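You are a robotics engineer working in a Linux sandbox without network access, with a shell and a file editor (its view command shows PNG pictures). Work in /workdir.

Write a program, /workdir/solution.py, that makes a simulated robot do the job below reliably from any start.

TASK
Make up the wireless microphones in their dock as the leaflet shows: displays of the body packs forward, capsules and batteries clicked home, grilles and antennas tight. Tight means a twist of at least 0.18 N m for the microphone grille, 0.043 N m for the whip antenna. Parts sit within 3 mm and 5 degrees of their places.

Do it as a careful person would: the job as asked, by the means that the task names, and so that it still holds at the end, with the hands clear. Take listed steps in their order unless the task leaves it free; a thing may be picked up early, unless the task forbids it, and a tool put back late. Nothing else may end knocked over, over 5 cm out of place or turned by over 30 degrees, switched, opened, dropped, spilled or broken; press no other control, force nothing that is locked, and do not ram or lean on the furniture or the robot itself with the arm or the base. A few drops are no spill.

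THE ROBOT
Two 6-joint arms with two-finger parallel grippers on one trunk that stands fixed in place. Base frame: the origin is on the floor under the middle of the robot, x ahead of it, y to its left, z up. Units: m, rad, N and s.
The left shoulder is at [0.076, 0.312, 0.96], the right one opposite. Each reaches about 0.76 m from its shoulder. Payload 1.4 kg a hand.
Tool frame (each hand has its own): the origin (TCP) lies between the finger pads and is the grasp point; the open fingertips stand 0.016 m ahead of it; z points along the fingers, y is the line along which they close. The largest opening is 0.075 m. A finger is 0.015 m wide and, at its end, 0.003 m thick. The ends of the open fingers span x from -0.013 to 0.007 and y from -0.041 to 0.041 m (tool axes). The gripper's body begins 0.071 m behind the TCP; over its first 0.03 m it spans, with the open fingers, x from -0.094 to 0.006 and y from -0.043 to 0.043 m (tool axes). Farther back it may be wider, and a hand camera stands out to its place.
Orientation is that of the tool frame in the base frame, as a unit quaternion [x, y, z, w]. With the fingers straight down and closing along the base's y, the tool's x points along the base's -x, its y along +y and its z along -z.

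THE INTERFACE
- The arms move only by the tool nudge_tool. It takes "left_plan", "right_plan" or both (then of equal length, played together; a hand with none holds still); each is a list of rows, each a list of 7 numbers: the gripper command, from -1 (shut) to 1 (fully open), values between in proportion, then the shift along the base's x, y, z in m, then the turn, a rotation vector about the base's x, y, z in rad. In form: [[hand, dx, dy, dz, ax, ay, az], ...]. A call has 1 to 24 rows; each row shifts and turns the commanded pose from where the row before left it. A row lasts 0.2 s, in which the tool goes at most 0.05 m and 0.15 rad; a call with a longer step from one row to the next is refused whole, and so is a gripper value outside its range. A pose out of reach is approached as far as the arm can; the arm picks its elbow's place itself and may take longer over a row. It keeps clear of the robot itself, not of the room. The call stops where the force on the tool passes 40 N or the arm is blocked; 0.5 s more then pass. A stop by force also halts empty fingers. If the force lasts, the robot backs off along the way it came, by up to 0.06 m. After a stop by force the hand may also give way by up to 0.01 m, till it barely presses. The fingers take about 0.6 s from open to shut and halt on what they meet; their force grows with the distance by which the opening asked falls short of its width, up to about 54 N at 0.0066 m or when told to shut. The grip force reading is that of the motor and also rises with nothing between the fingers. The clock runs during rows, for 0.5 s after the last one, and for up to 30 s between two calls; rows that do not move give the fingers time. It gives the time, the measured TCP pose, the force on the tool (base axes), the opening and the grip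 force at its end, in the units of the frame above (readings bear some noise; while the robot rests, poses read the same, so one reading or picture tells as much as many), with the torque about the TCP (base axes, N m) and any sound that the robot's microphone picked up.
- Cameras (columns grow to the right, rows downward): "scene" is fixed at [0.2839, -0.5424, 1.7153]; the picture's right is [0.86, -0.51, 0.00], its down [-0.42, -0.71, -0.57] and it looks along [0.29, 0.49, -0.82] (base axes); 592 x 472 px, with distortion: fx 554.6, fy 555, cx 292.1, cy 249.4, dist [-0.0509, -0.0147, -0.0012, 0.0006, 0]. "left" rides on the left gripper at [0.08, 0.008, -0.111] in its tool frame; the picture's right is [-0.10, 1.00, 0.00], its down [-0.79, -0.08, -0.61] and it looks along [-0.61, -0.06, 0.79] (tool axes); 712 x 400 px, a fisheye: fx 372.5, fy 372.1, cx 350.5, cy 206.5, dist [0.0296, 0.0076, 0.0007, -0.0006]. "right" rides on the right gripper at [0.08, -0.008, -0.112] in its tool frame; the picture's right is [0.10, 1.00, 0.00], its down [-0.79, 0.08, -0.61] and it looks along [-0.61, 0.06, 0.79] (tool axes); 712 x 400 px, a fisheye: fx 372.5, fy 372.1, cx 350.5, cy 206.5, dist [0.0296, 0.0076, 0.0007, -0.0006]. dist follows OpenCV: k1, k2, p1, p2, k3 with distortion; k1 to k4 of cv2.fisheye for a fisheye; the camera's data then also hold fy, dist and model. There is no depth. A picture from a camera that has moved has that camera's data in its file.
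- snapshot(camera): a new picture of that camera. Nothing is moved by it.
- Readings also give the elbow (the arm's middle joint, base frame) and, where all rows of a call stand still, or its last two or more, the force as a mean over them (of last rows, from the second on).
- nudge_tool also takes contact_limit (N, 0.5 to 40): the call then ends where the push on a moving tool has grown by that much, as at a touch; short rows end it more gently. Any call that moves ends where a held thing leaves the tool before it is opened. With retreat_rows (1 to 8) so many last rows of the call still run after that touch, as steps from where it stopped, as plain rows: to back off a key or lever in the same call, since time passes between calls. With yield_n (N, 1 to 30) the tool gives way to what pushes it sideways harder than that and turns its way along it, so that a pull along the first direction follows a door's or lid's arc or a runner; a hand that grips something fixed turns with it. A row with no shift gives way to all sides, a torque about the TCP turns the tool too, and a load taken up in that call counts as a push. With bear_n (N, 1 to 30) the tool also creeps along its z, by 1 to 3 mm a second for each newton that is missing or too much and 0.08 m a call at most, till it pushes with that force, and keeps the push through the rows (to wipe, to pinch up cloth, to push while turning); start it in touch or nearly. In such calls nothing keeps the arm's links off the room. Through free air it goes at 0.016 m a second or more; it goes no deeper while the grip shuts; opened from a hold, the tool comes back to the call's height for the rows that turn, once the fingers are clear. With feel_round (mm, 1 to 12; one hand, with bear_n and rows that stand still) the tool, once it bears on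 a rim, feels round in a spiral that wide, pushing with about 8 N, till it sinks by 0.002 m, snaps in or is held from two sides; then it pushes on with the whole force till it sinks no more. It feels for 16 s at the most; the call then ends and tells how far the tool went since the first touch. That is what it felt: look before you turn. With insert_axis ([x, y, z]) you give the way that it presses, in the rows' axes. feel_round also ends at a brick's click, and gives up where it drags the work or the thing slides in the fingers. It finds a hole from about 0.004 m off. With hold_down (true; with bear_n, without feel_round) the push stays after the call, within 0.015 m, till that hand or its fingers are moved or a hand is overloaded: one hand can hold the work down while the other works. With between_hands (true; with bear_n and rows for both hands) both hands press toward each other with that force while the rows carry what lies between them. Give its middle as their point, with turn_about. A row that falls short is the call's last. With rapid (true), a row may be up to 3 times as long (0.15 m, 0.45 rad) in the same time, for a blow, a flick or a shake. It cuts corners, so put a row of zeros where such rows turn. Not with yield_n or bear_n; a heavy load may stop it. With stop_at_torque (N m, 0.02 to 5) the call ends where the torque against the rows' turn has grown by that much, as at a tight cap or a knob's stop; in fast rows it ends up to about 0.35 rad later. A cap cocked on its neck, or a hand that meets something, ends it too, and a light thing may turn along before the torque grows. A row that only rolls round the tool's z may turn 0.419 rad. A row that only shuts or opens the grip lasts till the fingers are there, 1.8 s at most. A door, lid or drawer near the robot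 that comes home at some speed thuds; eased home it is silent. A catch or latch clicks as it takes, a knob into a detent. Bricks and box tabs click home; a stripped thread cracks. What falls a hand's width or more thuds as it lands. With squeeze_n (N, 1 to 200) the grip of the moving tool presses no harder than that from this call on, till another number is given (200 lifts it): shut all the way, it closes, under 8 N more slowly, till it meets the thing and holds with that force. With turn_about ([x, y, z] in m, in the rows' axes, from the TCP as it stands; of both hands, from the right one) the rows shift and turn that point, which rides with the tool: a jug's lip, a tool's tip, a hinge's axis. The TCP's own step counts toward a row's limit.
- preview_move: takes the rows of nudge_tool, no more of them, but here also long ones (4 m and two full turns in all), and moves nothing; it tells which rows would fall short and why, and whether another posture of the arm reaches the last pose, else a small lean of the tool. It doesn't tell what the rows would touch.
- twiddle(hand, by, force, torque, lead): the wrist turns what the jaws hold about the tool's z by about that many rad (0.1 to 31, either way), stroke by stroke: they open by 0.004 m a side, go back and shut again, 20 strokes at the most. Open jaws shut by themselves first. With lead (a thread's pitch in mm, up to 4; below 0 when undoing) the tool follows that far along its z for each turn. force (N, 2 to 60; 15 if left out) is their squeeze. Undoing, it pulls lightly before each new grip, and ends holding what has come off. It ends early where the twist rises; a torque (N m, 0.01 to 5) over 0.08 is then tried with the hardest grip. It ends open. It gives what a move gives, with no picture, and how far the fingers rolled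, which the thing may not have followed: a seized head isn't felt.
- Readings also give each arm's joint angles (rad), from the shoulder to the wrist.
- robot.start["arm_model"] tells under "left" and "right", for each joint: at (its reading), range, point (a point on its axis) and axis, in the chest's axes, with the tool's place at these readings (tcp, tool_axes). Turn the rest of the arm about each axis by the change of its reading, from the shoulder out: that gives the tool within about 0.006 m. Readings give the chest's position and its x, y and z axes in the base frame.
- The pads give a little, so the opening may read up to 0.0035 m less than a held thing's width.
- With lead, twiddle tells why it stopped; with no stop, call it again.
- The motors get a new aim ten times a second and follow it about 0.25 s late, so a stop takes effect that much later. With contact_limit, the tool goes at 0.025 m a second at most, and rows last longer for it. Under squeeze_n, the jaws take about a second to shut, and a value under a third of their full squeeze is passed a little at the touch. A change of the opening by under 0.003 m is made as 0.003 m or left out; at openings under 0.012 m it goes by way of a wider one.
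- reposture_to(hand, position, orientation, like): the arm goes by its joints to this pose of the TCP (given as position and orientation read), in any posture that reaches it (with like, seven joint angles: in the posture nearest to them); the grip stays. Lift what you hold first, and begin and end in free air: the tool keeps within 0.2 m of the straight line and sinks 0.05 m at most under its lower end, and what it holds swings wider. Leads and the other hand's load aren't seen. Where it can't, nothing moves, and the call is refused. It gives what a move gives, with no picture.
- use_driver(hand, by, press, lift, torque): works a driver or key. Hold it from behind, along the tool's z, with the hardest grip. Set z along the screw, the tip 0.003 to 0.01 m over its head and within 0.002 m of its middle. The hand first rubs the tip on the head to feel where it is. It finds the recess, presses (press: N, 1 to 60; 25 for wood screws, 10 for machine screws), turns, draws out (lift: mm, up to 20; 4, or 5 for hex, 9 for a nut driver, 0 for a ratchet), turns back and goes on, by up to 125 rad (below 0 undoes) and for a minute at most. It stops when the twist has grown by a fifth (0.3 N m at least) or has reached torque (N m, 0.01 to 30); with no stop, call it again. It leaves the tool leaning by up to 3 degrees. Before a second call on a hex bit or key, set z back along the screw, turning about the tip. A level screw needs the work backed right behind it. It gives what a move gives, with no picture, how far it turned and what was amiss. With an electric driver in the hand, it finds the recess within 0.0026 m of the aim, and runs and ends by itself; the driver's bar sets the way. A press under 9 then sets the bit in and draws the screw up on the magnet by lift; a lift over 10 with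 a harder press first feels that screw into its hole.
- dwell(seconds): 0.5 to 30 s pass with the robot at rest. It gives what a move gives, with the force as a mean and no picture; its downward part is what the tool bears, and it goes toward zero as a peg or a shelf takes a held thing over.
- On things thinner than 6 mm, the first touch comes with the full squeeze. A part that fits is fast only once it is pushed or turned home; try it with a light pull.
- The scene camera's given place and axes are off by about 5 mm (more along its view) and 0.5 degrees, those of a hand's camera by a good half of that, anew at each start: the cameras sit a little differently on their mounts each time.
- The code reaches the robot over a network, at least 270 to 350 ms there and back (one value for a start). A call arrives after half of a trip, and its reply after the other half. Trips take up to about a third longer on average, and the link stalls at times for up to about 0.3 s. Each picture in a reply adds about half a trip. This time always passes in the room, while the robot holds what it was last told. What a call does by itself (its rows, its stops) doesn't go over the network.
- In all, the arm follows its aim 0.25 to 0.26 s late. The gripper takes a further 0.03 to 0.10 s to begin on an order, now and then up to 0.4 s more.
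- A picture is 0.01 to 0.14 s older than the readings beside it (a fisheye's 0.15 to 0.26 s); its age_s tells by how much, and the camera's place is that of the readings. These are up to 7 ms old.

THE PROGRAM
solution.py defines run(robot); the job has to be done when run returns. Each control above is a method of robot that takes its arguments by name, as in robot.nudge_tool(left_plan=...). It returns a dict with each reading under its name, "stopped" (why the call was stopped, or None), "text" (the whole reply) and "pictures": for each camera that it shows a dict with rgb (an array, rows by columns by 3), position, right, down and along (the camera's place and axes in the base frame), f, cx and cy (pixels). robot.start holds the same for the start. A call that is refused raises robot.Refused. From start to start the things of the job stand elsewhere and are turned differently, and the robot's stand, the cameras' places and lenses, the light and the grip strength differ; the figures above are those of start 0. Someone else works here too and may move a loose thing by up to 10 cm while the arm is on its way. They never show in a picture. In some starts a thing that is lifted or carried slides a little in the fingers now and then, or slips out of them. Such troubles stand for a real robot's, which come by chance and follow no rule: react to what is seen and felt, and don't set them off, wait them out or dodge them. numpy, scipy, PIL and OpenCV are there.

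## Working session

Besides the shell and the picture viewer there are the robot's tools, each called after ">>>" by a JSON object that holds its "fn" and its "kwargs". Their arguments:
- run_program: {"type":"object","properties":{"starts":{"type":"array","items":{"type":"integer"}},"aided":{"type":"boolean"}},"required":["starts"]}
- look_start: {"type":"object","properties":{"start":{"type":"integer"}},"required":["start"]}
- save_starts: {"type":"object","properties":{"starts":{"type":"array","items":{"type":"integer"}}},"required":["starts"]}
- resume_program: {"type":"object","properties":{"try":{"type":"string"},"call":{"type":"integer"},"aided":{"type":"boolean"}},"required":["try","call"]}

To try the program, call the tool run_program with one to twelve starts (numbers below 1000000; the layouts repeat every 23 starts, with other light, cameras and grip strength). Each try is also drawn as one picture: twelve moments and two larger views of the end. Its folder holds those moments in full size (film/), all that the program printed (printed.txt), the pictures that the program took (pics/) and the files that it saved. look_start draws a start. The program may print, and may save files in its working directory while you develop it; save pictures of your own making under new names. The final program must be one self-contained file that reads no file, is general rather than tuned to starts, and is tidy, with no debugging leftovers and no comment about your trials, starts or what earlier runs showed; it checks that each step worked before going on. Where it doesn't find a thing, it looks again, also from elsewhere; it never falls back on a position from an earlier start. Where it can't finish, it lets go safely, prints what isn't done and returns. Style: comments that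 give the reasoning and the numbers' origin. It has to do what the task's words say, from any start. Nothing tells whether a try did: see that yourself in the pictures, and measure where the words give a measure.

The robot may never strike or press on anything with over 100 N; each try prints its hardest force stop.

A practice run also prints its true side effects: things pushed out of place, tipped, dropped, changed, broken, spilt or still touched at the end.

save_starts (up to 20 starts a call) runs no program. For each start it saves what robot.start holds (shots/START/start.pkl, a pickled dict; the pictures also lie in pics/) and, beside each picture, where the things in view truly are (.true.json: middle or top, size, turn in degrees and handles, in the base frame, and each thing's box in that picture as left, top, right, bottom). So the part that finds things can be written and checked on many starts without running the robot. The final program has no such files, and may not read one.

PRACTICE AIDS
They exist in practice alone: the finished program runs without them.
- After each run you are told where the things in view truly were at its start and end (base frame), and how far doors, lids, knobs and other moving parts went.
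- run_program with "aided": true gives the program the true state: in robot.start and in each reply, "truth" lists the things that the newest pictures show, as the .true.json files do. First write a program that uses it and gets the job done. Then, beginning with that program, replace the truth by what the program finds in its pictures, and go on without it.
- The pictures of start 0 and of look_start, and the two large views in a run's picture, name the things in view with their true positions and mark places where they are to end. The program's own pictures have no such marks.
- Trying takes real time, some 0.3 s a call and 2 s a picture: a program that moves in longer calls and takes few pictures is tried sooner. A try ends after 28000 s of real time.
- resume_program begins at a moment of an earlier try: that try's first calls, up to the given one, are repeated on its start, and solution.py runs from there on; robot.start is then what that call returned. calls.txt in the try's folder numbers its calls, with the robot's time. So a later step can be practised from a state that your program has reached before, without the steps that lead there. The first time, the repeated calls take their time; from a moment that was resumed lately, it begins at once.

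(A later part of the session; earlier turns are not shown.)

```bash
cd /workdir && export OPENBLAS_NUM_THREADS=1 PYTHONPATH=$PYTHONPATH:dev; python3 - <<'E'
from ed import *
edit('src/e_world.py',
("""        rests, poses = RESTS.get(shape, [UPRIGHT]) + as_fallen + TIPPING.get(shape, []) * int(thing.T[2, 2] < -0.3), []
""","""        tipping = TIPPING.get(shape, []) * int(thing.T[2, 2] < (0.9 if shape is GRILLE else -0.3))
        rests, poses = RESTS.get(shape, [UPRIGHT]) + as_fallen + tipping, []
"""))
edit('src/h_making_way.py',
("""        def dock_is_in_the_way(thing):
            with world.supposing({t: None for t in world.things if t.root is dock}):
                return drag_cost(thing) < NO
""","""        def dock_is_in_the_way(thing):
            if grasp_cost(thing) < NO:
                return False
            with world.supposing({t: None for t in world.things if t.root is dock}):
                return drag_cost(thing) < NO
"""))
edit('src/i_job.py',
("""                break
        raise NoWay('no grasp brings it to its place')
""","""                break
        for thing in loose:
            thing.grain = np.inf  # perhaps it doesn't lie as it seems to
        raise NoWay('no grasp brings it to its place')
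"""))
edit('src/g_skills.py',
("""        self.look_from_afar()
        self.tour(till_found=not first)
""","""        elif self.failures > 1:
            self.tour(till_found=True)  # the coarse scene picture may show the same shadow for a part over and over
        self.look_from_afar()
        self.tour(till_found=not first)
"""))
E
python3 dev/t81.py 2>&1 | grep "legs\|^059"
```

```text
059_start173 [ 641.  -418.3  768.9] [ 1.  -0.3 -0. ] True
 legs [(np.int64(1), 127, np.int64(0), array([376.,  96., 766.]), array([0.5, 0.9, 0. ])), (np.int64(0), 55, np.int64(0), array([440.,  20., 742.]), array([0., 0., 1.]))] 6.046519041061401
059_start181 [431.9 207.  768.3] [ 0.8 -0.6  0. ] True
 legs None 4.314778804779053
```

```bash
cd /workdir && export OPENBLAS_NUM_THREADS=1 PYTHONPATH=$PYTHONPATH:dev; sed 's/k=c%len(rests)/k=0/' dev/t65.py > dev/t65b.py; (timeout 330 python3 dev/t65b.py 11 10 7 > /tmp/a.txt 2>&1 &  timeout 330 python3 dev/t65b.py 12 10 8 > /tmp/b.txt 2>&1; wait); cut -c1-260 /tmp/a.txt /tmp/b.txt
```

```text
ok   L3 CH1 grille pose 0 at [506. 178.] h148 cpu 2 t 313: 
ok   L3 CH1 grille pose 0 at [480. 199.] h22 cpu 2 t 313: 
ok   L18 CH1 grille pose 0 at [667.  42.] h64 cpu 7 t 288: 
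ok   L8 CH1 grille pose 0 at [649. 179.] h-117 cpu 2 t 331: 
ok   L3 CH1 grille pose 0 at [522. 112.] h-38 cpu 3 t 313: 
ok   L15 CH1 grille pose 0 at [ 401. -378.] h155 cpu 18 t 368: 
ok   L19 CH1 grille pose 0 at [ 651. -146.] h6 cpu 8 t 319: 
ok   L0 CH1 grille pose 0 at [613. -65.] h-138 cpu 7 t 299: 
ok   L16 CH1 grille pose 0 at [484. 136.] h31 cpu 21 t 395: 
ok   L0 CH1 grille pose 0 at [ 578. -134.] h104 cpu 2 t 299: 
ok   L14 CH2 grille pose 0 at [ 301. -198.] h-178 cpu 15 t 387: 
ok   L7 CH2 grille pose 0 at [ 654. -427.] h26 cpu 19 t 465: 
ok   L7 CH2 grille pose 0 at [ 700. -393.] h164 cpu 41 t 427:   relocate black pack []
ok   L0 CH2 grille pose 0 at [ 598. -128.] h22 cpu 36 t 513:   relocate beige pack []
ok   L16 CH2 grille pose 0 at [488. 100.] h-61 cpu 16 t 419: 
ok   L11 CH2 grille pose 0 at [ 421. -160.] h-151 cpu 8 t 383: 
ok   L10 CH2 grille pose 0 at [ 283. -115.] h76 cpu 8 t 377: 
ok   L7 CH2 grille pose 0 at [ 603. -387.] h157 cpu 68 t 501:   relocate black pack []
ok   L1 CH2 grille pose 0 at [ 566. -372.] h68 cpu 16 t 381: 
ok   L8 CH2 grille pose 0 at [649. 179.] h-145 cpu 7 t 406: 
```

```bash
cd /workdir && du -sm runs/* | sort -n | tail -40 | tr '\n' ' '; df -h /workdir | tail -1; free -m | head -2
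```

```text
4	runs/049_start20 7	runs/028_start17 8	runs/038_start17 10	runs/037_start17 11	runs/020_start17 12	runs/009_start17 12	runs/035_start17 12	runs/039_start23 12	runs/039_start24 12	runs/039_start25 12	runs/039_start26 12	runs/039_start27 12	runs/039_start28 12	runs/039_start30 12	runs/039_start31 12	runs/039_start32 12	runs/039_start33 12	runs/039_start34 17	runs/041_start50 17	runs/041_start52 17	runs/041_start59 17	runs/041_start61 17	runs/041_start62 17	runs/041_start64 17	runs/041_start65 17	runs/041_start68 18	runs/008_start17 18	runs/032_start17 22	runs/041_start58 30	runs/041_start66 31	runs/041_start60 34	runs/041_start67 107	runs/059_start176 129	runs/059_start180 133	runs/059_start182 142	runs/059_start175 151	runs/059_start173 163	runs/059_start174 164	runs/059_start181 253	runs/059_start178 /dev/vda        252G  3.8G   78G   5% /
               total        used        free      shared  buff/cache   available
Mem:            3984         373        3325          13         525        3611
```

```bash
cd /workdir && cat src/d_arm.py | sed -n 150,328p
```

```text
    @property
    def parked(self):
        return np.abs(self.goal - self.home).max() < 0.1

    def rates(self):
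        T = self.T
        J = adjoint(np.eye(3), T[:3, 3]) @ jacobian(self.side, self.q)
        A = self.base.rates()
        A[:, self.offset], A[:, self.backlash], A[:, self.sag] = J, J * self.lean, J * levers(self.side, self.q)
        A[:, self.tip] = A[:, self.play] = adjoint(T[:3, :3], T[:3, 3])
        return A

    def row_to(self, command):
        """Rows that bring the robot's aim to these joint angles."""
        self.command = np.clip(command, JOINT_LOW + 0.004, JOINT_HIGH - 0.004)
        target = tool_at(self.side, self.command)
        step, self.aim = gap(target, self.aim), target
        parts = int(max(np.linalg.norm(step[:3]) / 0.049, np.linalg.norm(step[3:]) / 0.149)) + 1
        return [[self.grip, *(step / parts)]] * parts

    def jacobian_at(self, point, q=None):
        """How a point that rides with the tool shifts for each joint."""
        q = self.q if q is None else q
        J = jacobian(self.side, q)
        return J[:3] + np.cross(J[3:].T, point - self.tool(q)[:3, 3]).T

    def rows(self, path, speed=1.0, push=None):
        """Rows that lead the joints along a path, each commanded ahead by its friction lag.

        `push` is (force, point) or one such for each waypoint: the joints are commanded so far beyond
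        the path that their springs add up to just that force there, without a sideways share.
        """
        if joint_room(np.asarray(path)).min() < -0.02:
            raise Trouble('a pose is out of reach of the %s arm' % self.side)
        rows, at, turned_at = [], self.q, self.q.copy()
        threshold = np.array([1.0, 2.0, 3.0, 3.0, 2.0, 3.0]) * MM
        pushes = push if isinstance(push, list) else [push] * len(path)
        for q, push in zip(path, pushes):
            step = gap(tool_at(self.side, q), tool_at(self.side, at))
            count = max(np.linalg.norm(step[:3]) / 0.04, np.linalg.norm(step[3:]) / 0.12, np.abs(q - at).max() / 0.12)
            for k in np.linspace(0, 1, int(count / speed) + 2)[1:]:
                now = at + k * (q - at)
                flip = (np.abs(now - turned_at) > threshold) & (np.sign(now - turned_at) != self.lean)
                self.lean = np.where(flip, np.sign(now - turned_at), self.lean)
                turned_at = np.where((now - turned_at) * self.lean > 0, now, turned_at)
                spring = 0 if push is None else push[0] @ self.jacobian_at(push[1], now) / STIFFNESS
                rows += self.row_to(now + self.lag.at(now, self.lean) + spring)
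            at = q
        self.goal = at
        return rows

    def lose_aim(self):
        """The robot has changed its aim by itself. Take it to be what would hold the arm where it is."""
        self.goal, self.command = self.q, self.q + self.lag.at(self.q, self.lean)
        self.aim, self.aim_unsure = tool_at(self.side, self.command), True
        self.lag.estimate.reset(self.lag.drift, spread_of(2, 0.3))

    def take_back(self, rows):
        """These last rows are not going to be played."""
        for row in reversed(rows):
            self.aim = moved(self.aim, -np.array(row[1:]))
        self.goal, self.command = self.q, joints_for(self.side, self.aim)

    def play_rows(self, rows, **options):
        """The robot cuts short a row that would take it too near itself, and the rows after it then go astray.
        So longer moves are previewed, and any shortfall ends a move."""
        for first in range(0, len(rows), 24):
            name, last = self.side + '_plan', first + 24
            try:
                warning = self.robot.preview_move(**{name: rows[first:last]})['text'] if len(rows) > 3 else ''
                if '(row 1:' in warning and first == 0:
                    last = 3  # it is too near already, and has to get away
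                elif 'short by' in warning:
                    self.take_back(rows[first:])
                    self.reserve += 5 * MM
                    raise Trouble('the %s arm would come too near the robot itself' % self.side)
                reply = self.robot.nudge_tool(**{name: rows[first:last]}, **options)
            except self.robot.Refused as refusal:
                self.take_back(rows[first:])
                raise Trouble('the %s arm refused a move: %s' % (self.side, refusal)) from refusal
            self.take(reply)
            self.partner.take(reply)
            self.heard += reply.get('heard') or ''
            if reply['stopped'] or 'short by' in warning + reply['text']:
                self.lose_aim()
                self.reserve += 5 * MM * (not reply['stopped'])
                raise Trouble('the %s arm was stopped: %s' % (self.side, reply['stopped'] or 'it fell short'))

    def follow(self, path, speed=1.0, push=None, free=True, rest=0):
        """Go along a path of joint readings. After a move in free air, learn from where it ended."""
        start = self.q
        self.play_rows(self.rows(path, speed, push) + [[self.grip] + [0.0] * 6] * rest)
        if not free:
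            return
        surprise = gap(self.aim, tool_at(self.side, self.q + self.lag.at(self.q, self.lean)))
        if self.aim_unsure:
            self.lose_aim()
            self.aim_unsure = False
        elif np.linalg.norm(surprise[:3]) > (0.028 if self.load else 0.018) or np.linalg.norm(surprise[3:]) > 0.07:
            # Friction, and a load's unknown weight, explain a third of that at most: the arm has met something.
            print('   [%d] surprise' % self.robot.n, surprise * 1e3, 'q', self.q * 100, 'F', self.force)  # DEV
            self.goal, self.aim_unsure = self.q, True
            raise Trouble('the %s arm did not get where it was sent' % self.side)
        else:
            drift = self.lag.learn(self.q, self.lean, self.command - self.q, np.linalg.norm(self.q - start))
            self.aim = moved(self.aim, -drift)
            self.command = self.command - np.linalg.pinv(jacobian(self.side, self.command), 0.005) @ drift

    def give_at(self, point):
        """How a point of the tool shifts for each newton on it, as a matrix."""
        J = self.jacobian_at(point)
        return J / STIFFNESS @ J.T

    def allow_for_strain(self):
        """Under a light push, the links bend by a millimetre or two more than the motors read."""
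        self.estimate.loosen(self.play, spread_of(1.0, 0.3))

    def trim(self, change):
        """Move only some joints. The others' commands stay, so friction holds them just where they are."""
        lean, self.lean = self.lean, np.where(change != 0, np.sign(change), self.lean)
        slack = self.lag.at(self.q, self.lean) - self.lag.at(self.q, lean)
        half = self.row_to(self.command + slack)
        self.play_rows(half + self.row_to(self.command + change))
        self.goal = self.q

    def line(self, T, start=None):
        """Joint readings along a straight line of the tool to a true pose."""
        start = self.tool(self.goal) if start is None else start
        step = gap(T, start)
        count = int(max(np.linalg.norm(step[:3]) / 0.012, np.linalg.norm(step[3:]) / 0.06)) + 1
        return self.joints(np.array([moved(start, step * k / count) for k in range(1, count + 1)]))

    def go(self, T, speed=0.4, within=None, point=(0, 0, 0)):
        """Go straight to a true pose; then correct till a point of the tool is `within` that of its place."""
        self.follow(self.line(T), speed)
        for _ in range(4 if within else 0):
            miss = place(T, point) - place(self.T, point)
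            if max(np.hypot(*miss[:2]), abs(miss[2])) < within and np.abs(gap(T, self.T)[3:]).max() < DEG:
                break
            self.follow([self.joints(T)])

    def open_to(self, width):
        self.grip = float(np.clip(2 * width / WIDEST - 1, -1, 1))
        self.play_rows([[self.grip] + [0.0] * 6])

    def shut(self, squeeze):
        self.grip = -1.0
        self.play_rows([[self.grip] + [0.0] * 6] * 3, squeeze_n=squeeze)

    def frames(self, q, as_read=False):
        """Shoulder, elbow, pitch joint, wrist and tool as they truly lie, or as the robot itself takes them to."""
        if as_read:
            return arm_frames(self.side, q)
        base, tip = self.ends()
        *links, tool = (base @ f for f in arm_frames(self.side, q + self.bend(q)))
        return *links, tool @ tip

    def bodies(self, T=None, width=None):
        """The hand's shapes with their poses, as it is now or for another tool pose and opening."""
        T, width = self.T if T is None else T, self.width if width is None else width
        return [(PALM, T)] + [(shape, T @ shift(0, sign * width / 2, 0)) for shape, sign in zip(FINGERS, (-1, 1))]

    def balls(self, frames=None):
        """Centres and radii of balls that enclose the camera, its strut, the gripper's motor, the wrist's and the links.

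        Their sizes are fitted to the places at which previews say that the arms would meet.
        """
        shoulder, elbow, pitch, wrist, tool = frames or self.frames(self.q)
        camera = self.mount[:3, 3]
        groups = [(tool, 0.022, [camera - 0.009 * self.mount[:3, 2]]),
                  (tool, 0.012, [(x, camera[1], -0.112) for x in (0.02, 0.04, 0.06)]),
                  (tool, 0.034, [(-0.044, 0, z) for z in (-0.115, -0.15)]),
                  (wrist, 0.036, [(x, 0, 0) for x in (0, -0.036, -0.073)]),
                  (pitch, 0.036, [(0, 0, 0.037)]), (pitch, 0.052, [(0, 0, 0)]),
                  (elbow, 0.058, [(-0.035 * (1 - k), 0, k * FOREARM) for k in np.arange(6) / 6]),
                  (shoulder, 0.068, [(0, 0, k * UPPER_ARM) for k in np.arange(4) / 4])]
        return (np.concatenate([place(frame, centres) for frame, _, centres in groups], -2),
                np.array([radius for _, radius, centres in groups for _ in centres]))
```

```bash
cd /workdir && grep -v "^   \|drag" runs/059_start181/dbg.txt | cut -c1-160 | tail -12; grep -v "^   \|drag" runs/059_start178/dbg.txt | cut -c1-160 | head -20; sh dev/prune.sh runs/059_*; export OPENBLAS_NUM_THREADS=1 PYTHONPATH=$PYTHONPATH:dev; dev/build.sh dev/full.py && python3 dev/lint.py; (timeout 300 python3 dev/dry.py -f0.1 3 > /tmp/a.txt 2>&1 & timeout 300 python3 dev/dry.py 9 > /tmp/b.txt 2>&1; wait); cut -c1-700 /tmp/a.txt /tmp/b.txt
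```

```text
== CH3 antenna  t=1401
  legs [('left', 55, 5, 0.5, 0.9)]
INJECTED drop of antenna antenn(515 -102 784 y-28 t0)
CH3 antenna: (injected)
the antenna slipped out of the left hand
== CH3 antenna  t=1448
  legs [('right', 100, 3, 1.1, 2.0), ('right', 90, 3, 1.7, 1.0)]
CH3 antenna: the antenna is not where it was thought to be
== CH3 antenna  t=1475
  legs [('right', 100, 7, 1.1, 2.0), ('right', 90, 3, 1.7, 1.0)]
CH3 antenna: the antenna is not where it was thought to be
== CH3 antenna  t=1499
== the dock  t=0
== CH1 handle  t=70
  legs [('left', 127, 3, 0.5, 1.8), ('left', 75, 3, 1.7, 1.2)]
  legs [('left', 75, 3, 0.6, 1.2)]
== CH1 grille  t=170
  legs [('left', 55, 0, 0.4, 1.0)]
CH1 grille: the grille is not where it was thought to be
== CH1 grille  t=191
  legs [('left', 50, 0, 0.4, 1.0)]
INJECTED drop of grille grille(598 -286 770 y-166 t0)
CH1 grille: (injected)
the grille slipped out of the left hand
== CH1 grille  t=241
CH1 grille: it is nowhere to be seen
== CH1 grille  t=357
CH1 grille: it is nowhere to be seen
== CH1 grille  t=474
CH1 grille: it is nowhere to be seen
== CH1 grille  t=583
CH1 grille: it is nowhere to be seen
L3 cpu 134 t 2051 looks 200:   relocate beige pack [] | CRASH  self.attend_to(seat) ; File "/tmp/all.py", line 3354, in attend_to ; self.complete(seat) ; File "/tmp/all.py", line 3305, in complete ; self.mount(seat) ; File "/tmp/all.py", line 3241, in mount ; arm, spin = self.take_up(seat) ; File "/tmp/all.py", line 3231, in take_up ; if taken := self.fetch(loose, seat): ; File "/tmp/all.py", line 2627, in fetch ; things, stop = [thing], [end.T] * (end.toll > 0) ; ~~~~~~~~^~~~~~~~~~~~~~~~ ; TypeError: can't multiply sequence by non-int of type 'numpy.bool'
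L9 cpu 65 t 1797 looks 165: CRASH  self.attend_to(seat) ; File "/tmp/all.py", line 3354, in attend_to ; self.complete(seat) ; File "/tmp/all.py", line 3305, in complete ; self.mount(seat) ; File "/tmp/all.py", line 3241, in mount ; arm, spin = self.take_up(seat) ; File "/tmp/all.py", line 3231, in take_up ; if taken := self.fetch(loose, seat): ; File "/tmp/all.py", line 2627, in fetch ; things, stop = [thing], [end.T] * (end.toll > 0) ; ~~~~~~~~^~~~~~~~~~~~~~~~ ; TypeError: can't multiply sequence by non-int of type 'numpy.bool'
```

```bash
cd /workdir && export OPENBLAS_NUM_THREADS=1 PYTHONPATH=$PYTHONPATH:dev; python3 - <<'E'
from ed import *
edit('src/g_skills.py',("[thing], [end.T] * (end.toll > 0)","[thing], [end.T] if end.toll else []"))
edit('src/i_job.py',
("""            except Trouble as trouble:
                print('%s: %s' % (seat.name, trouble))
""","""            except Exception as trouble:  # also a reckoning that fails on odd data must not leave a part in mid-air
                print('%s: %s' % (seat.name, trouble))
                isinstance(trouble, Trouble) or print('CRASH', __import__('traceback').format_exc())  # DEV
"""))
E
grep -n "\] \* \|\* \[" src/*.py | grep -v "\* \[[-0-9. ,]*\]" | cut -c1-190
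dev/build.sh dev/full.py && python3 dev/lint.py; (timeout 400 python3 dev/dry.py -f0.15 -s9 3 6 > /tmp/a.txt 2>&1 & timeout 400 python3 dev/dry.py -s9 9 13 20 > /tmp/b.txt 2>&1; wait); cut -c1-700 /tmp/a.txt /tmp/b.txt
```

```text
src/b_shapes.py:106:    pool = np.vstack([triangles.reshape(-1, 3), (edges[:, 0] * along + edges[:, 1] * (1 - along)).reshape(-1, 3),
src/c_vision.py:38:            return c[..., :2] * (angle * self.stretch(angle) / r)[..., None] * self.focal + self.middle
src/c_vision.py:84:    on_table = rays[:, 2] * 1.0 < TABLE_Z - eye[2]
src/c_vision.py:115:                    owner += [index] * len(ends[-1])
src/c_vision.py:116:                    trust += [solid.trust] * len(ends[-1])
src/c_vision.py:128:        beside = pixels + np.array([1.2, -1.2, 3, -3])[:, None, None] * normals
src/c_vision.py:139:        self.weight = (trust[edge] * np.where(unknown, 0.4, np.minimum(contrast / 70, 1)))[keep]
src/c_vision.py:155:        profile = view.colours(pixels[:, None] + at[:, None] * self.normals[:, None])
src/c_vision.py:291:            doubt = [np.sqrt(np.max(np.sum(J[m] @ prior[b, b] * J[m], 1), initial=0)) for m, b in zip(mine, blocks)]
src/c_vision.py:304:                H[b, b], pull[b] = J[m].T @ (J[m] * share[m].sum(1)[:, None]), J[m].T @ (share * offset)[m].sum(1)
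src/c_vision2.py:53:    owner = np.concatenate([[k] * len(s.triangles) for k, s in enumerate(solids)])
src/d_arm.py:31:    torques = [sign * np.sum(f[..., :3, axis] * np.cross(UP, point - f[..., :3, 3]), -1) for f, axis, sign in joints]
src/d_arm.py:119:        weight = np.array([1 / 0.1] * 3 + [1 / 0.5] * 3) ** 2
src/d_arm.py:128:        return x[self.offset] + x[self.backlash] * self.lean + x[self.sag] * levers(self.side, q)
src/d_arm.py:169:        return [[self.grip, *(step / parts)]] * parts
src/d_arm.py:187:        pushes = push if isinstance(push, list) else [push] * len(path)
src/d_arm.py:242:        self.play_rows(self.rows(path, speed, push) + [[self.grip] + [0.0] * 6] * rest)
src/d_arm.py:294:        self.play_rows([[self.grip] + [0.0] * 6])
src/d_arm.py:298:        self.play_rows([[self.grip] + [0.0] * 6] * 3, squeeze_n=squeeze)
src/e_sight.py:15:STOCK = LARGE + [RED_RING, BLUE_RING, BLACK_PACK, BEIGE_PACK] + 2 * [HANDLE, CAPSULE, GRILLE, ANTENNA, BATTERY]
src/e_sight.py:170:        if len(trials) > 1: print('   align', np.array([t[0] for t in trials]) * 100, estimate.x[arm.play] * 1e3)  # DEV
src/e_sight.py:178:        self.estimate.observe(H, H @ self.estimate.x + pixel - view.project(thing.middle), [noise] * 2)
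src/e_sight.py:223:        pixels = view.project(middles) + (ways[:, :6] * sizes[:6] @ best).reshape(-1, 2)
src/e_sight.py:346:            for angle in [0] if decided else [0, np.pi] + [k * np.pi + a for k in (0, 1) for a in (-0.4, 0.4)] * (shape not in ROUND):
src/e_world.py:97:            path = a + np.linspace(0, 1, int(np.abs(b - a).max() / 0.025) + 2)[:, None] * (b - a)
src/e_world.py:193:                sight = view.eye + np.linspace(0, 1, 30)[:, None, None] * (points - view.eye)
src/f_plan.py:9:TILTS = np.r_[-165:0:15, 0:30:10, 30:80:5, 80:130:10, 135:181:15, -127, -53, -37, 127] * DEG
src/g_skills.py:422:        tools = (shift(*spots.T, TABLE_Z) @ leaning(outward, np.arange(-20, 61, 10)[:, None] * DEG)).reshape(-1, 4, 4)
src/h_fitting.py:8:HOPS = [(0, 0)] * 2 + [(radius * MM * np.cos(a), radius * MM * np.sin(a))
src/h_fitting.py:33:            change[[0, 2]] = turns[[0, 2]] * (miss > within)
src/h_fitting.py:110:                arm.trim(np.eye(6)[1] * turns[1])
src/h_fitting.py:156:            arm.follow([arm.joints(T)] * len(forces), speed=0.25, free=False, rest=2,
src/h_fitting.py:280:        for heading in [self.gauge] * gauged + [self.low]:
src/h_fitting.py:284:        print('   stroke sq %.0f' % squeeze, force, 'twist %.2f end %.2f' % (twists[0] * gauged, twists[-1]), 'give', self.give[:2] * 1e3, 'miss', gap(arm.T, arm.tool(ar
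src/h_making_way.py:33:        np.r_[-60:61:10] * DEG, [0, np.pi], np.r_[-16, -8:9:4, 16] * MM, np.r_[13, 17, 22] * MM))
src/h_making_way.py:48:    for beyonds, depths, angles in [behind] + [(np.r_[0, 7], np.r_[4, 6, 9], (0, 65))] * (thing.shape in RINGS):
src/h_making_way.py:50:            np.r_[0:50:15, 50:74:3] * DEG, np.r_[-90, -60, 0, 60, 90] * DEG, beyonds * MM, depths * MM))
src/h_making_way.py:158:            arm.follow([arm.joints(T)] * len(forces), speed=0.25, free=False, push=[(f, place(T, FINGERTIP)) for f in forces])
src/h_making_way.py:167:                miss = bear(tool(done + 8 * MM, rise), [force]) * [1, 1, bool(rise)]
src/h_making_way.py:168:                print('   draw %.0f' % (done * 1e3), force, miss * 1e3, arm.force, gap(arm.T, arm.tool(arm.goal))[3:] * 1e3)  # DEV
src/i_job.py:30:                      + pair([CAPSULE] * 2, handles, (0, 0, 155.5)) + pair([GRILLE] * 2, handles, (0, 0, 147))
src/i_job.py:31:                      + packs + pair([ANTENNA] * 2, packs, (22, 0, 82.5)) + pair([BATTERY] * 2, packs, (-9, 0, 33.6)))
src/i_job.py:109:        along = self.dock.part.T[:3, 0] * (seat.shape is GRILLE)
L3 cpu 85 t 1394 looks 146: (slip black pack) | CH3 black pack: the black pack slipped out of the left hand | (slip antenna) | CH4 antenna: the antenna slipped out of the left hand |   drag left tilt 30 roll -80 [ 2.5  2.9 44.2] [-77.3 -20.7   0. ] -
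L6 cpu 90 t 1199 looks 119: (held back) | CH3 black pack: injected | CH3 antenna: injected | (slip antenna) | CH3 antenna: the antenna slipped out of the left hand
L9 cpu 56 t 1023 looks 102: 
L13 cpu 44 t 1039 looks 101: 
L20 cpu 66 t 1213 looks 109:   drag right tilt 50 roll 101 [19.4  1.1 71.4] [-69.3  40.    0. ] -
```

```bash
cd /workdir && cp -r src dev/src_060
```

```text
(no output)
```

>>> {"fn": "run_program", "kwargs": {"starts": [188,196,197,198,199,200,201,202,203,204,205,206], "aided": true}}

```text
start 188: the program ran to its end; ended at 2768 s after 1572 calls; force stops 0; side effects: none; picture: runs/060_start188/film.png
truly, at the start (base frame, m): charging dock middle [0.561, 0.292, 0.765], turned 9.0 degrees; microphone handle middle [0.511, 0.409, 0.758], turned -88.0 degrees; red channel ring middle [0.585, 0.532, 0.748], turned 86.0 degrees; microphone handle middle [0.491, 0.476, 0.758], turned -93.0 degrees; blue channel ring middle [0.461, -0.004, 0.748], turned 73.0 degrees; black body pack middle [0.398, -0.281, 0.786], turned -139.0 degrees; beige body pack middle [0.552, 0.041, 0.786], turned 100.0 degrees; microphone capsule middle [0.416, 0.08, 0.752], turned -6.0 degrees; microphone grille middle [0.625, 0.164, 0.77], turned 43.0 degrees; microphone capsule middle [0.483, 0.127, 0.752], turned -147.0 degrees; microphone grille middle [0.686, 0.063, 0.77], turned 79.0 degrees; whip antenna middle [0.519, -0.074, 0.788], turned -106.0 degrees; slim battery middle [0.497, -0.314, 0.749], turned -37.0 degrees; whip antenna middle [0.507, -0.113, 0.788], turned -106.0 degrees; slim battery middle [0.357, -0.108, 0.749], turned -76.0 degrees; parts holder middle [0.501, -0.134, 0.75], turned -106.0 degrees
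truly, at the end (base frame, m): charging dock middle [0.464, 0.33, 0.765], turned 39.0 degrees; microphone handle middle [0.364, 0.258, 0.834], turned 69.0 degrees; red channel ring middle [0.364, 0.258, 0.893], turned 163.0 degrees; microphone handle middle [0.423, 0.307, 0.834], turned -146.0 degrees; blue channel ring middle [0.422, 0.307, 0.893], turned 128.0 degrees; black body pack middle [0.48, 0.357, 0.796], turned 37.0 degrees; beige body pack middle [0.544, 0.409, 0.796], turned 38.0 degrees; microphone grille middle [0.364, 0.258, 0.927], turned 128.0 degrees; microphone grille middle [0.423, 0.307, 0.927], turned 99.0 degrees; whip antenna middle [0.499, 0.369, 0.876], turned -91.0 degrees; slim battery middle [0.539, 0.402, 0.817], turned 38.0 degrees; whip antenna middle [0.563, 0.421, 0.876], turned -71.0 degrees; slim battery middle [0.474, 0.35, 0.818], turned 38.0 degrees
t=2768 calls=1572 looks=247 undone=[]

start 196: the program ran to its end; ended at 3074 s after 1745 calls; force stops 0; side effects: none; picture: runs/060_start196/film.png
truly, at the start (base frame, m): charging dock middle [0.63, -0.16, 0.765], turned 98.0 degrees; microphone handle middle [0.501, 0.048, 0.758], turned -84.0 degrees; red channel ring middle [0.35, 0.028, 0.748], turned 6.0 degrees; microphone handle middle [0.611, 0.157, 0.758], turned -127.0 degrees; blue channel ring middle [0.512, -0.195, 0.748], turned -105.0 degrees; black body pack middle [0.363, -0.173, 0.786], turned -177.0 degrees; beige body pack middle [0.623, -0.527, 0.786], turned -8.0 degrees; microphone capsule middle [0.421, -0.079, 0.752], turned 159.0 degrees; microphone grille middle [0.573, -0.428, 0.77], turned -156.0 degrees; microphone capsule middle [0.511, -0.285, 0.752], turned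 147.0 degrees; microphone grille middle [0.493, -0.061, 0.77], turned 108.0 degrees; whip antenna middle [0.437, -0.36, 0.788], turned -85.0 degrees; slim battery middle [0.37, -0.372, 0.749], turned 168.0 degrees; whip antenna middle [0.44, -0.4, 0.788], turned -85.0 degrees; slim battery middle [0.528, -0.587, 0.749], turned 48.0 degrees; parts holder middle [0.442, -0.422, 0.75], turned -85.0 degrees
truly, at the end (base frame, m): charging dock middle [0.629, -0.158, 0.765], turned 98.0 degrees; microphone handle middle [0.628, -0.203, 0.834], turned -53.0 degrees; red channel ring middle [0.637, -0.28, 0.893], turned 42.0 degrees; microphone handle middle [0.638, -0.28, 0.834], turned 37.0 degrees; blue channel ring middle [0.627, -0.203, 0.893], turned -104.0 degrees; black body pack middle [0.615, -0.13, 0.796], turned 97.0 degrees; beige body pack middle [0.604, -0.048, 0.796], turned 98.0 degrees; microphone grille middle [0.638, -0.28, 0.927], turned -118.0 degrees; microphone grille middle [0.628, -0.203, 0.927], turned 84.0 degrees; whip antenna middle [0.614, -0.108, 0.876], turned -23.0 degrees; slim battery middle [0.618, -0.138, 0.818], turned 97.0 degrees; whip antenna middle [0.603, -0.026, 0.876], turned -62.0 degrees; slim battery middle [0.607, -0.057, 0.817], turned 98.0 degrees; parts holder middle [0.442, -0.422, 0.75], turned -86.0 degrees
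t=3074 calls=1745 looks=274 undone=[]

start 197: the program ran to its end; ended at 2809 s after 1634 calls; force stops 0; side effects: none; picture: runs/060_start197/film.png
truly, at the start (base frame, m): charging dock middle [0.607, -0.019, 0.765], turned 102.0 degrees; microphone handle middle [0.425, 0.204, 0.758], turned -93.0 degrees; red channel ring middle [0.425, 0.385, 0.748], turned 43.0 degrees; microphone handle middle [0.604, 0.308, 0.758], turned -92.0 degrees; blue channel ring middle [0.467, 0.102, 0.748], turned 165.0 degrees; black body pack middle [0.631, -0.294, 0.786], turned -30.0 degrees; beige body pack middle [0.381, -0.135, 0.786], turned -24.0 degrees; microphone capsule middle [0.454, 0.019, 0.752], turned 34.0 degrees; microphone grille middle [0.389, -0.229, 0.77], turned 2.0 degrees; microphone capsule middle [0.374, 0.028, 0.752], turned 97.0 degrees; microphone grille middle [0.651, -0.427, 0.77], turned -171.0 degrees; whip antenna middle [0.468, -0.275, 0.788], turned -90.0 degrees; slim battery middle [0.344, -0.35, 0.749], turned 111.0 degrees; whip antenna middle [0.468, -0.315, 0.788], turned -90.0 degrees; slim battery middle [0.374, -0.489, 0.749], turned 119.0 degrees; parts holder middle [0.468, -0.337, 0.75], turned -90.0 degrees
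truly, at the end (base frame, m): charging dock middle [0.594, -0.018, 0.765], turned 97.0 degrees; microphone handle middle [0.591, -0.065, 0.834], turned 62.0 degrees; red channel ring middle [0.6, -0.14, 0.893], turned -24.0 degrees; microphone handle middle [0.601, -0.14, 0.834], turned -110.0 degrees; blue channel ring middle [0.591, -0.065, 0.893], turned 122.0 degrees; black body pack middle [0.58, 0.011, 0.796], turned 97.0 degrees; beige body pack middle [0.571, 0.092, 0.796], turned 97.0 degrees; microphone grille middle [0.601, -0.14, 0.927], turned 27.0 degrees; microphone grille middle [0.591, -0.065, 0.927], turned 160.0 degrees; whip antenna middle [0.58, 0.033, 0.876], turned -32.0 degrees; slim battery middle [0.583, 0.002, 0.817], turned 96.0 degrees; whip antenna middle [0.57, 0.114, 0.876], turned -13.0 degrees; slim battery middle [0.574, 0.083, 0.817], turned 97.0 degrees; parts holder middle [0.468, -0.335, 0.75], turned -91.0 degrees
t=2809 calls=1634 looks=253 undone=[]

start 198: the program ran to its end; ended at 2789 s after 1562 calls; force stops 0; side effects: none; picture: runs/060_start198/film.png
truly, at the start (base frame, m): charging dock middle [0.56, 0.016, 0.765], turned 62.0 degrees; microphone handle middle [0.426, 0.248, 0.758], turned -93.0 degrees; red channel ring middle [0.297, 0.22, 0.748], turned -141.0 degrees; microphone handle middle [0.403, 0.364, 0.758], turned -84.0 degrees; blue channel ring middle [0.391, 0.146, 0.748], turned -19.0 degrees; black body pack middle [0.403, -0.454, 0.786], turned 79.0 degrees; beige body pack middle [0.632, -0.329, 0.786], turned 17.0 degrees; microphone capsule middle [0.382, 0.043, 0.752], turned 66.0 degrees; microphone grille middle [0.306, -0.27, 0.77], turned 2.0 degrees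; microphone capsule middle [0.499, -0.2, 0.752], turned 117.0 degrees; microphone grille middle [0.306, -0.342, 0.77], turned -69.0 degrees; whip antenna middle [0.386, -0.198, 0.788], turned -88.0 degrees; slim battery middle [0.362, -0.035, 0.749], turned 174.0 degrees; whip antenna middle [0.387, -0.238, 0.788], turned -88.0 degrees; slim battery middle [0.593, -0.244, 0.749], turned -13.0 degrees; parts holder middle [0.388, -0.26, 0.75], turned -88.0 degrees
truly, at the end (base frame, m): charging dock middle [0.476, 0.041, 0.765], turned 93.0 degrees; microphone handle middle [0.474, -0.081, 0.834], turned -37.0 degrees; red channel ring middle [0.473, -0.082, 0.893], turned -66.0 degrees; microphone handle middle [0.47, -0.006, 0.834], turned -150.0 degrees; blue channel ring middle [0.47, -0.006, 0.893], turned -67.0 degrees; black body pack middle [0.464, 0.07, 0.796], turned 92.0 degrees; beige body pack middle [0.46, 0.152, 0.796], turned 93.0 degrees; microphone grille middle [0.47, -0.006, 0.927], turned 1.0 degrees; microphone grille middle [0.474, -0.081, 0.927], turned 45.0 degrees; whip antenna middle [0.466, 0.092, 0.876], turned -49.0 degrees; slim battery middle [0.466, 0.061, 0.817], turned 92.0 degrees; whip antenna middle [0.461, 0.174, 0.876], turned -37.0 degrees; slim battery middle [0.462, 0.143, 0.817], turned 93.0 degrees; parts holder middle [0.387, -0.259, 0.75], turned -88.0 degrees
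t=2789 calls=1562 looks=251 undone=[]

start 199: the program ran to its end; ended at 2902 s after 1756 calls; force stops 0; side effects: none; picture: runs/060_start199/film.png
truly, at the start (base frame, m): charging dock middle [0.436, -0.158, 0.765], turned -146.0 degrees; microphone handle middle [0.255, 0.036, 0.758], turned -78.0 degrees; red channel ring middle [0.468, 0.209, 0.748], turned 139.0 degrees; microphone handle middle [0.273, 0.153, 0.758], turned -68.0 degrees; blue channel ring middle [0.207, -0.271, 0.748], turned 158.0 degrees; black body pack middle [0.215, -0.157, 0.786], turned 22.0 degrees; beige body pack middle [0.522, -0.498, 0.786], turned -92.0 degrees; microphone capsule middle [0.202, -0.064, 0.752], turned 176.0 degrees; microphone grille middle [0.201, -0.425, 0.77], turned 84.0 degrees; microphone capsule middle [0.467, 0.017, 0.752], turned 92.0 degrees; microphone grille middle [0.208, -0.553, 0.77], turned 128.0 degrees; whip antenna middle [0.295, -0.349, 0.788], turned -64.0 degrees; slim battery middle [0.49, -0.349, 0.749], turned -61.0 degrees; whip antenna middle [0.313, -0.385, 0.788], turned -64.0 degrees; slim battery middle [0.294, -0.544, 0.749], turned -57.0 degrees; parts holder middle [0.322, -0.405, 0.75], turned -64.0 degrees
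truly, at the end (base frame, m): charging dock middle [0.434, -0.159, 0.765], turned -146.0 degrees; microphone handle middle [0.54, -0.097, 0.834], turned 174.0 degrees; red channel ring middle [0.541, -0.097, 0.893], turned 54.0 degrees; microphone handle middle [0.477, -0.14, 0.834], turned -171.0 degrees; blue channel ring middle [0.477, -0.139, 0.893], turned -157.0 degrees; black body pack middle [0.415, -0.185, 0.796], turned -146.0 degrees; beige body pack middle [0.347, -0.231, 0.796], turned -146.0 degrees; microphone grille middle [0.54, -0.097, 0.927], turned 157.0 degrees; microphone grille middle [0.477, -0.14, 0.927], turned 97.0 degrees; whip antenna middle [0.396, -0.196, 0.876], turned -39.0 degrees; slim battery middle [0.422, -0.178, 0.818], turned 34.0 degrees; whip antenna middle [0.328, -0.242, 0.876], turned -15.0 degrees; slim battery middle [0.354, -0.224, 0.817], turned 34.0 degrees; parts holder middle [0.321, -0.403, 0.75], turned -64.0 degrees
t=2901 calls=1756 looks=279 undone=[]

start 200: the program ran to its end; ended at 2874 s after 1675 calls; force stops 0; side effects: none; picture: runs/060_start200/film.png
truly, at the start (base frame, m): charging dock middle [0.661, 0.022, 0.765], turned 80.0 degrees; microphone handle middle [0.51, 0.237, 0.758], turned -92.0 degrees; red channel ring middle [0.381, 0.437, 0.748], turned 18.0 degrees; microphone handle middle [0.483, 0.325, 0.758], turned -101.0 degrees; blue channel ring middle [0.46, -0.162, 0.748], turned 173.0 degrees; black body pack middle [0.519, -0.453, 0.786], turned -168.0 degrees; beige body pack middle [0.366, -0.449, 0.786], turned -10.0 degrees; microphone capsule middle [0.374, -0.029, 0.752], turned 6.0 degrees; microphone grille middle [0.474, 0.16,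 0.77], turned -168.0 degrees; microphone capsule middle [0.357, 0.04, 0.752], turned -164.0 degrees; microphone grille middle [0.353, -0.149, 0.77], turned 58.0 degrees; whip antenna middle [0.442, -0.237, 0.788], turned -97.0 degrees; slim battery middle [0.454, -0.056, 0.749], turned -127.0 degrees; whip antenna middle [0.437, -0.276, 0.788], turned -97.0 degrees; slim battery middle [0.655, -0.224, 0.749], turned 139.0 degrees; parts holder middle [0.434, -0.298, 0.75], turned -97.0 degrees
truly, at the end (base frame, m): charging dock middle [0.661, 0.025, 0.765], turned 79.0 degrees; microphone handle middle [0.63, -0.094, 0.834], turned -136.0 degrees; red channel ring middle [0.63, -0.094, 0.893], turned 104.0 degrees; microphone handle middle [0.645, -0.02, 0.834], turned -76.0 degrees; blue channel ring middle [0.645, -0.019, 0.893], turned -133.0 degrees; black body pack middle [0.657, 0.056, 0.796], turned 79.0 degrees; beige body pack middle [0.672, 0.137, 0.796], turned 79.0 degrees; microphone grille middle [0.645, -0.02, 0.927], turned 154.0 degrees; microphone grille middle [0.63, -0.094, 0.927], turned -46.0 degrees; whip antenna middle [0.663, 0.078, 0.876], turned -42.0 degrees; slim battery middle [0.658, 0.047, 0.818], turned 79.0 degrees; whip antenna middle [0.678, 0.158, 0.876], turned -39.0 degrees; slim battery middle [0.673, 0.128, 0.817], turned 79.0 degrees; parts holder middle [0.434, -0.296, 0.75], turned -97.0 degrees
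t=2874 calls=1675 looks=255 undone=[]

start 201: the program ran to its end; ended at 2770 s after 1539 calls; force stops 0; side effects: none; picture: runs/060_start201/film.png
truly, at the start (base frame, m): charging dock middle [0.605, -0.018, 0.765], turned -88.0 degrees; microphone handle middle [0.477, 0.207, 0.758], turned -93.0 degrees; red channel ring middle [0.472, -0.031, 0.748], turned -81.0 degrees; microphone handle middle [0.658, 0.235, 0.758], turned -102.0 degrees; blue channel ring middle [0.409, 0.045, 0.748], turned 44.0 degrees; black body pack middle [0.696, -0.288, 0.786], turned -70.0 degrees; beige body pack middle [0.439, -0.49, 0.786], turned 59.0 degrees; microphone capsule middle [0.484, 0.026, 0.752], turned 101.0 degrees; microphone grille middle [0.455, -0.103, 0.77], turned -102.0 degrees; microphone capsule middle [0.458, 0.137, 0.752], turned 41.0 degrees; microphone grille middle [0.598, -0.286, 0.77], turned -166.0 degrees; whip antenna middle [0.489, -0.281, 0.788], turned -90.0 degrees; slim battery middle [0.422, -0.199, 0.749], turned -32.0 degrees; whip antenna middle [0.488, -0.321, 0.788], turned -90.0 degrees; slim battery middle [0.69, -0.389, 0.749], turned 143.0 degrees; parts holder middle [0.488, -0.343, 0.75], turned -90.0 degrees
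truly, at the end (base frame, m): charging dock middle [0.605, -0.02, 0.765], turned -89.0 degrees; microphone handle middle [0.611, 0.027, 0.834], turned -73.0 degrees; red channel ring middle [0.609, 0.103, 0.893], turned 86.0 degrees; microphone handle middle [0.61, 0.104, 0.834], turned 31.0 degrees; blue channel ring middle [0.612, 0.027, 0.893], turned 66.0 degrees; black body pack middle [0.616, -0.05, 0.796], turned -89.0 degrees; beige body pack middle [0.618, -0.131, 0.796], turned -89.0 degrees; microphone grille middle [0.61, 0.104, 0.927], turned 51.0 degrees; microphone grille middle [0.611, 0.027, 0.927], turned -66.0 degrees; whip antenna middle [0.615, -0.072, 0.876], turned -48.0 degrees; slim battery middle [0.614, -0.041, 0.817], turned 92.0 degrees; whip antenna middle [0.616, -0.154, 0.876], turned -58.0 degrees; slim battery middle [0.615, -0.123, 0.818], turned 91.0 degrees; parts holder middle [0.488, -0.343, 0.75], turned -90.0 degrees
t=2770 calls=1539 looks=240 undone=[]

start 202: the program ran to its end; ended at 2737 s after 1564 calls; force stops 0; side effects: none; picture: runs/060_start202/film.png
truly, at the start (base frame, m): charging dock middle [0.541, 0.038, 0.765], turned -83.0 degrees; microphone handle middle [0.441, 0.245, 0.758], turned -94.0 degrees; red channel ring middle [0.427, 0.054, 0.748], turned -150.0 degrees; microphone handle middle [0.579, 0.342, 0.758], turned -91.0 degrees; blue channel ring middle [0.365, 0.001, 0.748], turned 4.0 degrees; black body pack middle [0.459, -0.198, 0.786], turned 104.0 degrees; beige body pack middle [0.367, -0.334, 0.786], turned -2.0 degrees; microphone capsule middle [0.435, 0.163, 0.752], turned -90.0 degrees; microphone grille middle [0.685, -0.062, 0.77], turned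 113.0 degrees; microphone capsule middle [0.38, 0.112, 0.752], turned -38.0 degrees; microphone grille middle [0.686, -0.151, 0.77], turned 176.0 degrees; whip antenna middle [0.454, -0.285, 0.788], turned -81.0 degrees; slim battery middle [0.604, -0.218, 0.749], turned -17.0 degrees; whip antenna middle [0.46, -0.325, 0.788], turned -81.0 degrees; slim battery middle [0.367, -0.22, 0.749], turned 71.0 degrees; parts holder middle [0.463, -0.346, 0.75], turned -81.0 degrees
truly, at the end (base frame, m): charging dock middle [0.541, 0.036, 0.765], turned -83.0 degrees; microphone handle middle [0.535, 0.159, 0.834], turned 113.0 degrees; red channel ring middle [0.535, 0.159, 0.893], turned 137.0 degrees; microphone handle middle [0.544, 0.083, 0.834], turned 141.0 degrees; blue channel ring middle [0.544, 0.083, 0.893], turned -116.0 degrees; black body pack middle [0.555, 0.007, 0.796], turned -85.0 degrees; beige body pack middle [0.564, -0.074, 0.796], turned -83.0 degrees; microphone grille middle [0.544, 0.083, 0.927], turned -102.0 degrees; microphone grille middle [0.535, 0.159, 0.927], turned 58.0 degrees; whip antenna middle [0.555, -0.015, 0.876], turned -15.0 degrees; slim battery middle [0.552, 0.016, 0.818], turned 95.0 degrees; whip antenna middle [0.565, -0.096, 0.876], turned -32.0 degrees; slim battery middle [0.561, -0.065, 0.818], turned 97.0 degrees; parts holder middle [0.462, -0.345, 0.75], turned -81.0 degrees
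t=2737 calls=1564 looks=252 undone=[]

start 203: the program ran to its end; ended at 2964 s after 1684 calls; force stops 0; side effects: none; picture: runs/060_start203/film.png
truly, at the start (base frame, m): charging dock middle [0.609, 0.036, 0.765], turned -107.0 degrees; microphone handle middle [0.493, 0.263, 0.758], turned -85.0 degrees; red channel ring middle [0.393, -0.027, 0.748], turned -138.0 degrees; microphone handle middle [0.478, 0.354, 0.758], turned -106.0 degrees; blue channel ring middle [0.447, 0.152, 0.748], turned 13.0 degrees; black body pack middle [0.622, -0.219, 0.786], turned -9.0 degrees; beige body pack middle [0.352, -0.323, 0.786], turned 135.0 degrees; microphone capsule middle [0.498, -0.198, 0.752], turned 150.0 degrees; microphone grille middle [0.571, -0.296, 0.77], turned 140.0 degrees; microphone capsule middle [0.455, 0.042, 0.752], turned -16.0 degrees; microphone grille middle [0.431, -0.123, 0.77], turned -30.0 degrees; whip antenna middle [0.43, -0.226, 0.788], turned -90.0 degrees; slim battery middle [0.352, -0.108, 0.749], turned 162.0 degrees; whip antenna middle [0.43, -0.266, 0.788], turned -90.0 degrees; slim battery middle [0.497, -0.29, 0.749], turned 7.0 degrees; parts holder middle [0.43, -0.288, 0.75], turned -90.0 degrees
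truly, at the end (base frame, m): charging dock middle [0.608, 0.032, 0.765], turned -107.0 degrees; microphone handle middle [0.651, 0.146, 0.834], turned 145.0 degrees; microphone handle middle [0.629, 0.074, 0.834], turned -113.0 degrees; blue channel ring middle [0.629, 0.074, 0.893], turned 0.0 degrees; black body pack middle [0.609, 0.0, 0.796], turned -107.0 degrees; beige body pack middle [0.583, -0.078, 0.796], turned -107.0 degrees; microphone grille middle [0.629, 0.074, 0.927], turned 80.0 degrees; microphone grille middle [0.651, 0.146, 0.927], turned -151.0 degrees; whip antenna middle [0.6, -0.021, 0.876], turned -67.0 degrees; slim battery middle [0.61, 0.009, 0.817], turned 73.0 degrees; whip antenna middle [0.575, -0.098, 0.876], turned -38.0 degrees; slim battery middle [0.584, -0.069, 0.818], turned 73.0 degrees; parts holder middle [0.428, -0.287, 0.75], turned -89.0 degrees
t=2964 calls=1684 looks=257 undone=[]

start 204: the program ran to its end; ended at 3043 s after 1823 calls; force stops 0; side effects: none; picture: runs/060_start204/film.png
truly, at the start (base frame, m): charging dock middle [0.581, 0.122, 0.765], turned -58.0 degrees; microphone handle middle [0.392, 0.238, 0.758], turned -35.0 degrees; red channel ring middle [0.316, -0.004, 0.748], turned -78.0 degrees; microphone handle middle [0.284, 0.257, 0.758], turned -41.0 degrees; blue channel ring middle [0.331, 0.084, 0.748], turned 136.0 degrees; black body pack middle [0.39, 0.1, 0.786], turned -46.0 degrees; beige body pack middle [0.386, -0.058, 0.786], turned 72.0 degrees; microphone capsule middle [0.185, 0.094, 0.752], turned -147.0 degrees; microphone grille middle [0.625, -0.144, 0.77], turned 108.0 degrees; microphone capsule middle [0.295, 0.118, 0.752], turned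 -123.0 degrees; microphone grille middle [0.433, 0.007, 0.77], turned 132.0 degrees; whip antenna middle [0.484, -0.137, 0.788], turned -40.0 degrees; slim battery middle [0.736, -0.276, 0.749], turned 46.0 degrees; whip antenna middle [0.515, -0.163, 0.788], turned -40.0 degrees; slim battery middle [0.651, -0.237, 0.749], turned 133.0 degrees; leaflet middle [0.716, 0.295, 0.875], turned -48.0 degrees
truly, at the end (base frame, m): charging dock middle [0.581, 0.12, 0.765], turned -58.0 degrees; microphone handle middle [0.524, 0.229, 0.834], turned 121.0 degrees; red channel ring middle [0.523, 0.229, 0.893], turned 169.0 degrees; microphone handle middle [0.564, 0.164, 0.834], turned -81.0 degrees; blue channel ring middle [0.564, 0.163, 0.893], turned 42.0 degrees; black body pack middle [0.606, 0.1, 0.796], turned -58.0 degrees; beige body pack middle [0.648, 0.03, 0.796], turned -58.0 degrees; microphone grille middle [0.564, 0.164, 0.927], turned 113.0 degrees; microphone grille middle [0.524, 0.229, 0.927], turned 62.0 degrees; whip antenna middle [0.616, 0.08, 0.876], turned -9.0 degrees; slim battery middle [0.642, 0.037, 0.817], turned 122.0 degrees; whip antenna middle [0.658, 0.01, 0.876], turned -18.0 degrees; slim battery middle [0.599, 0.107, 0.817], turned 122.0 degrees
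t=3042 calls=1823 looks=279 undone=[]

start 205: the program ran to its end; ended at 2670 s after 1548 calls; force stops 0; side effects: none; picture: runs/060_start205/film.png
truly, at the start (base frame, m): charging dock middle [0.505, 0.052, 0.765], turned -86.0 degrees; microphone handle middle [0.529, 0.254, 0.758], turned -91.0 degrees; red channel ring middle [0.384, 0.125, 0.748], turned -10.0 degrees; microphone handle middle [0.47, 0.351, 0.758], turned -101.0 degrees; blue channel ring middle [0.374, 0.036, 0.748], turned -19.0 degrees; black body pack middle [0.666, -0.385, 0.786], turned -41.0 degrees; beige body pack middle [0.649, -0.277, 0.786], turned 139.0 degrees; microphone capsule middle [0.536, -0.173, 0.752], turned -172.0 degrees; microphone grille middle [0.394, -0.139, 0.77], turned 159.0 degrees; microphone capsule middle [0.607, 0.139, 0.752], turned -84.0 degrees; microphone grille middle [0.559, -0.262, 0.77], turned -64.0 degrees; whip antenna middle [0.47, -0.216, 0.788], turned -97.0 degrees; slim battery middle [0.368, -0.268, 0.749], turned -52.0 degrees; whip antenna middle [0.465, -0.256, 0.788], turned -97.0 degrees; slim battery middle [0.471, -0.449, 0.749], turned 77.0 degrees; parts holder middle [0.462, -0.278, 0.75], turned -97.0 degrees
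truly, at the end (base frame, m): charging dock middle [0.505, 0.051, 0.765], turned -86.0 degrees; microphone handle middle [0.504, 0.173, 0.834], turned -133.0 degrees; red channel ring middle [0.504, 0.173, 0.893], turned -5.0 degrees; microphone handle middle [0.51, 0.097, 0.834], turned -128.0 degrees; blue channel ring middle [0.51, 0.098, 0.893], turned -8.0 degrees; black body pack middle [0.517, 0.021, 0.796], turned -87.0 degrees; beige body pack middle [0.524, -0.06, 0.796], turned -86.0 degrees; microphone grille middle [0.504, 0.173, 0.927], turned 150.0 degrees; microphone grille middle [0.51, 0.097, 0.927], turned -99.0 degrees; whip antenna middle [0.517, -0.001, 0.876], turned -39.0 degrees; slim battery middle [0.515, 0.03, 0.817], turned 93.0 degrees; whip antenna middle [0.524, -0.082, 0.876], turned -55.0 degrees; slim battery middle [0.521, -0.051, 0.818], turned 94.0 degrees; parts holder middle [0.462, -0.276, 0.75], turned -97.0 degrees
t=2670 calls=1548 looks=251 undone=[]

start 206: the program ran to its end; ended at 2505 s after 1405 calls; force stops 0; side effects: none; picture: runs/060_start206/film.png
truly, at the start (base frame, m): charging dock middle [0.539, -0.056, 0.765], turned 72.0 degrees; microphone handle middle [0.418, 0.153, 0.758], turned -89.0 degrees; red channel ring middle [0.278, -0.045, 0.748], turned -136.0 degrees; microphone handle middle [0.477, 0.256, 0.758], turned -122.0 degrees; blue channel ring middle [0.246, 0.151, 0.748], turned -123.0 degrees; black body pack middle [0.381, -0.224, 0.786], turned -10.0 degrees; beige body pack middle [0.57, -0.415, 0.786], turned -67.0 degrees; microphone capsule middle [0.334, 0.006, 0.752], turned 8.0 degrees; microphone grille middle [0.363, -0.114, 0.77], turned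 178.0 degrees; microphone capsule middle [0.282, 0.041, 0.752], turned 23.0 degrees; microphone grille middle [0.242, -0.342, 0.77], turned 140.0 degrees; whip antenna middle [0.323, -0.345, 0.788], turned -82.0 degrees; slim battery middle [0.528, -0.303, 0.749], turned 16.0 degrees; whip antenna middle [0.329, -0.385, 0.788], turned -82.0 degrees; slim battery middle [0.448, -0.421, 0.749], turned 21.0 degrees; parts holder middle [0.332, -0.406, 0.75], turned -82.0 degrees
truly, at the end (base frame, m): charging dock middle [0.54, -0.054, 0.765], turned 72.0 degrees; microphone handle middle [0.494, -0.168, 0.834], turned 98.0 degrees; red channel ring middle [0.494, -0.168, 0.893], turned 52.0 degrees; microphone handle middle [0.518, -0.095, 0.834], turned -86.0 degrees; blue channel ring middle [0.518, -0.094, 0.893], turned -169.0 degrees; black body pack middle [0.539, -0.022, 0.796], turned 71.0 degrees; beige body pack middle [0.565, 0.055, 0.796], turned 72.0 degrees; microphone grille middle [0.494, -0.168, 0.927], turned 4.0 degrees; microphone grille middle [0.518, -0.095, 0.927], turned -173.0 degrees; whip antenna middle [0.548, -0.002, 0.876], turned -30.0 degrees; slim battery middle [0.538, -0.032, 0.818], turned 71.0 degrees; whip antenna middle [0.574, 0.076, 0.876], turned -89.0 degrees; slim battery middle [0.564, 0.046, 0.818], turned 71.0 degrees; parts holder middle [0.331, -0.406, 0.75], turned -82.0 degrees
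t=2505 calls=1405 looks=210 undone=[]
```

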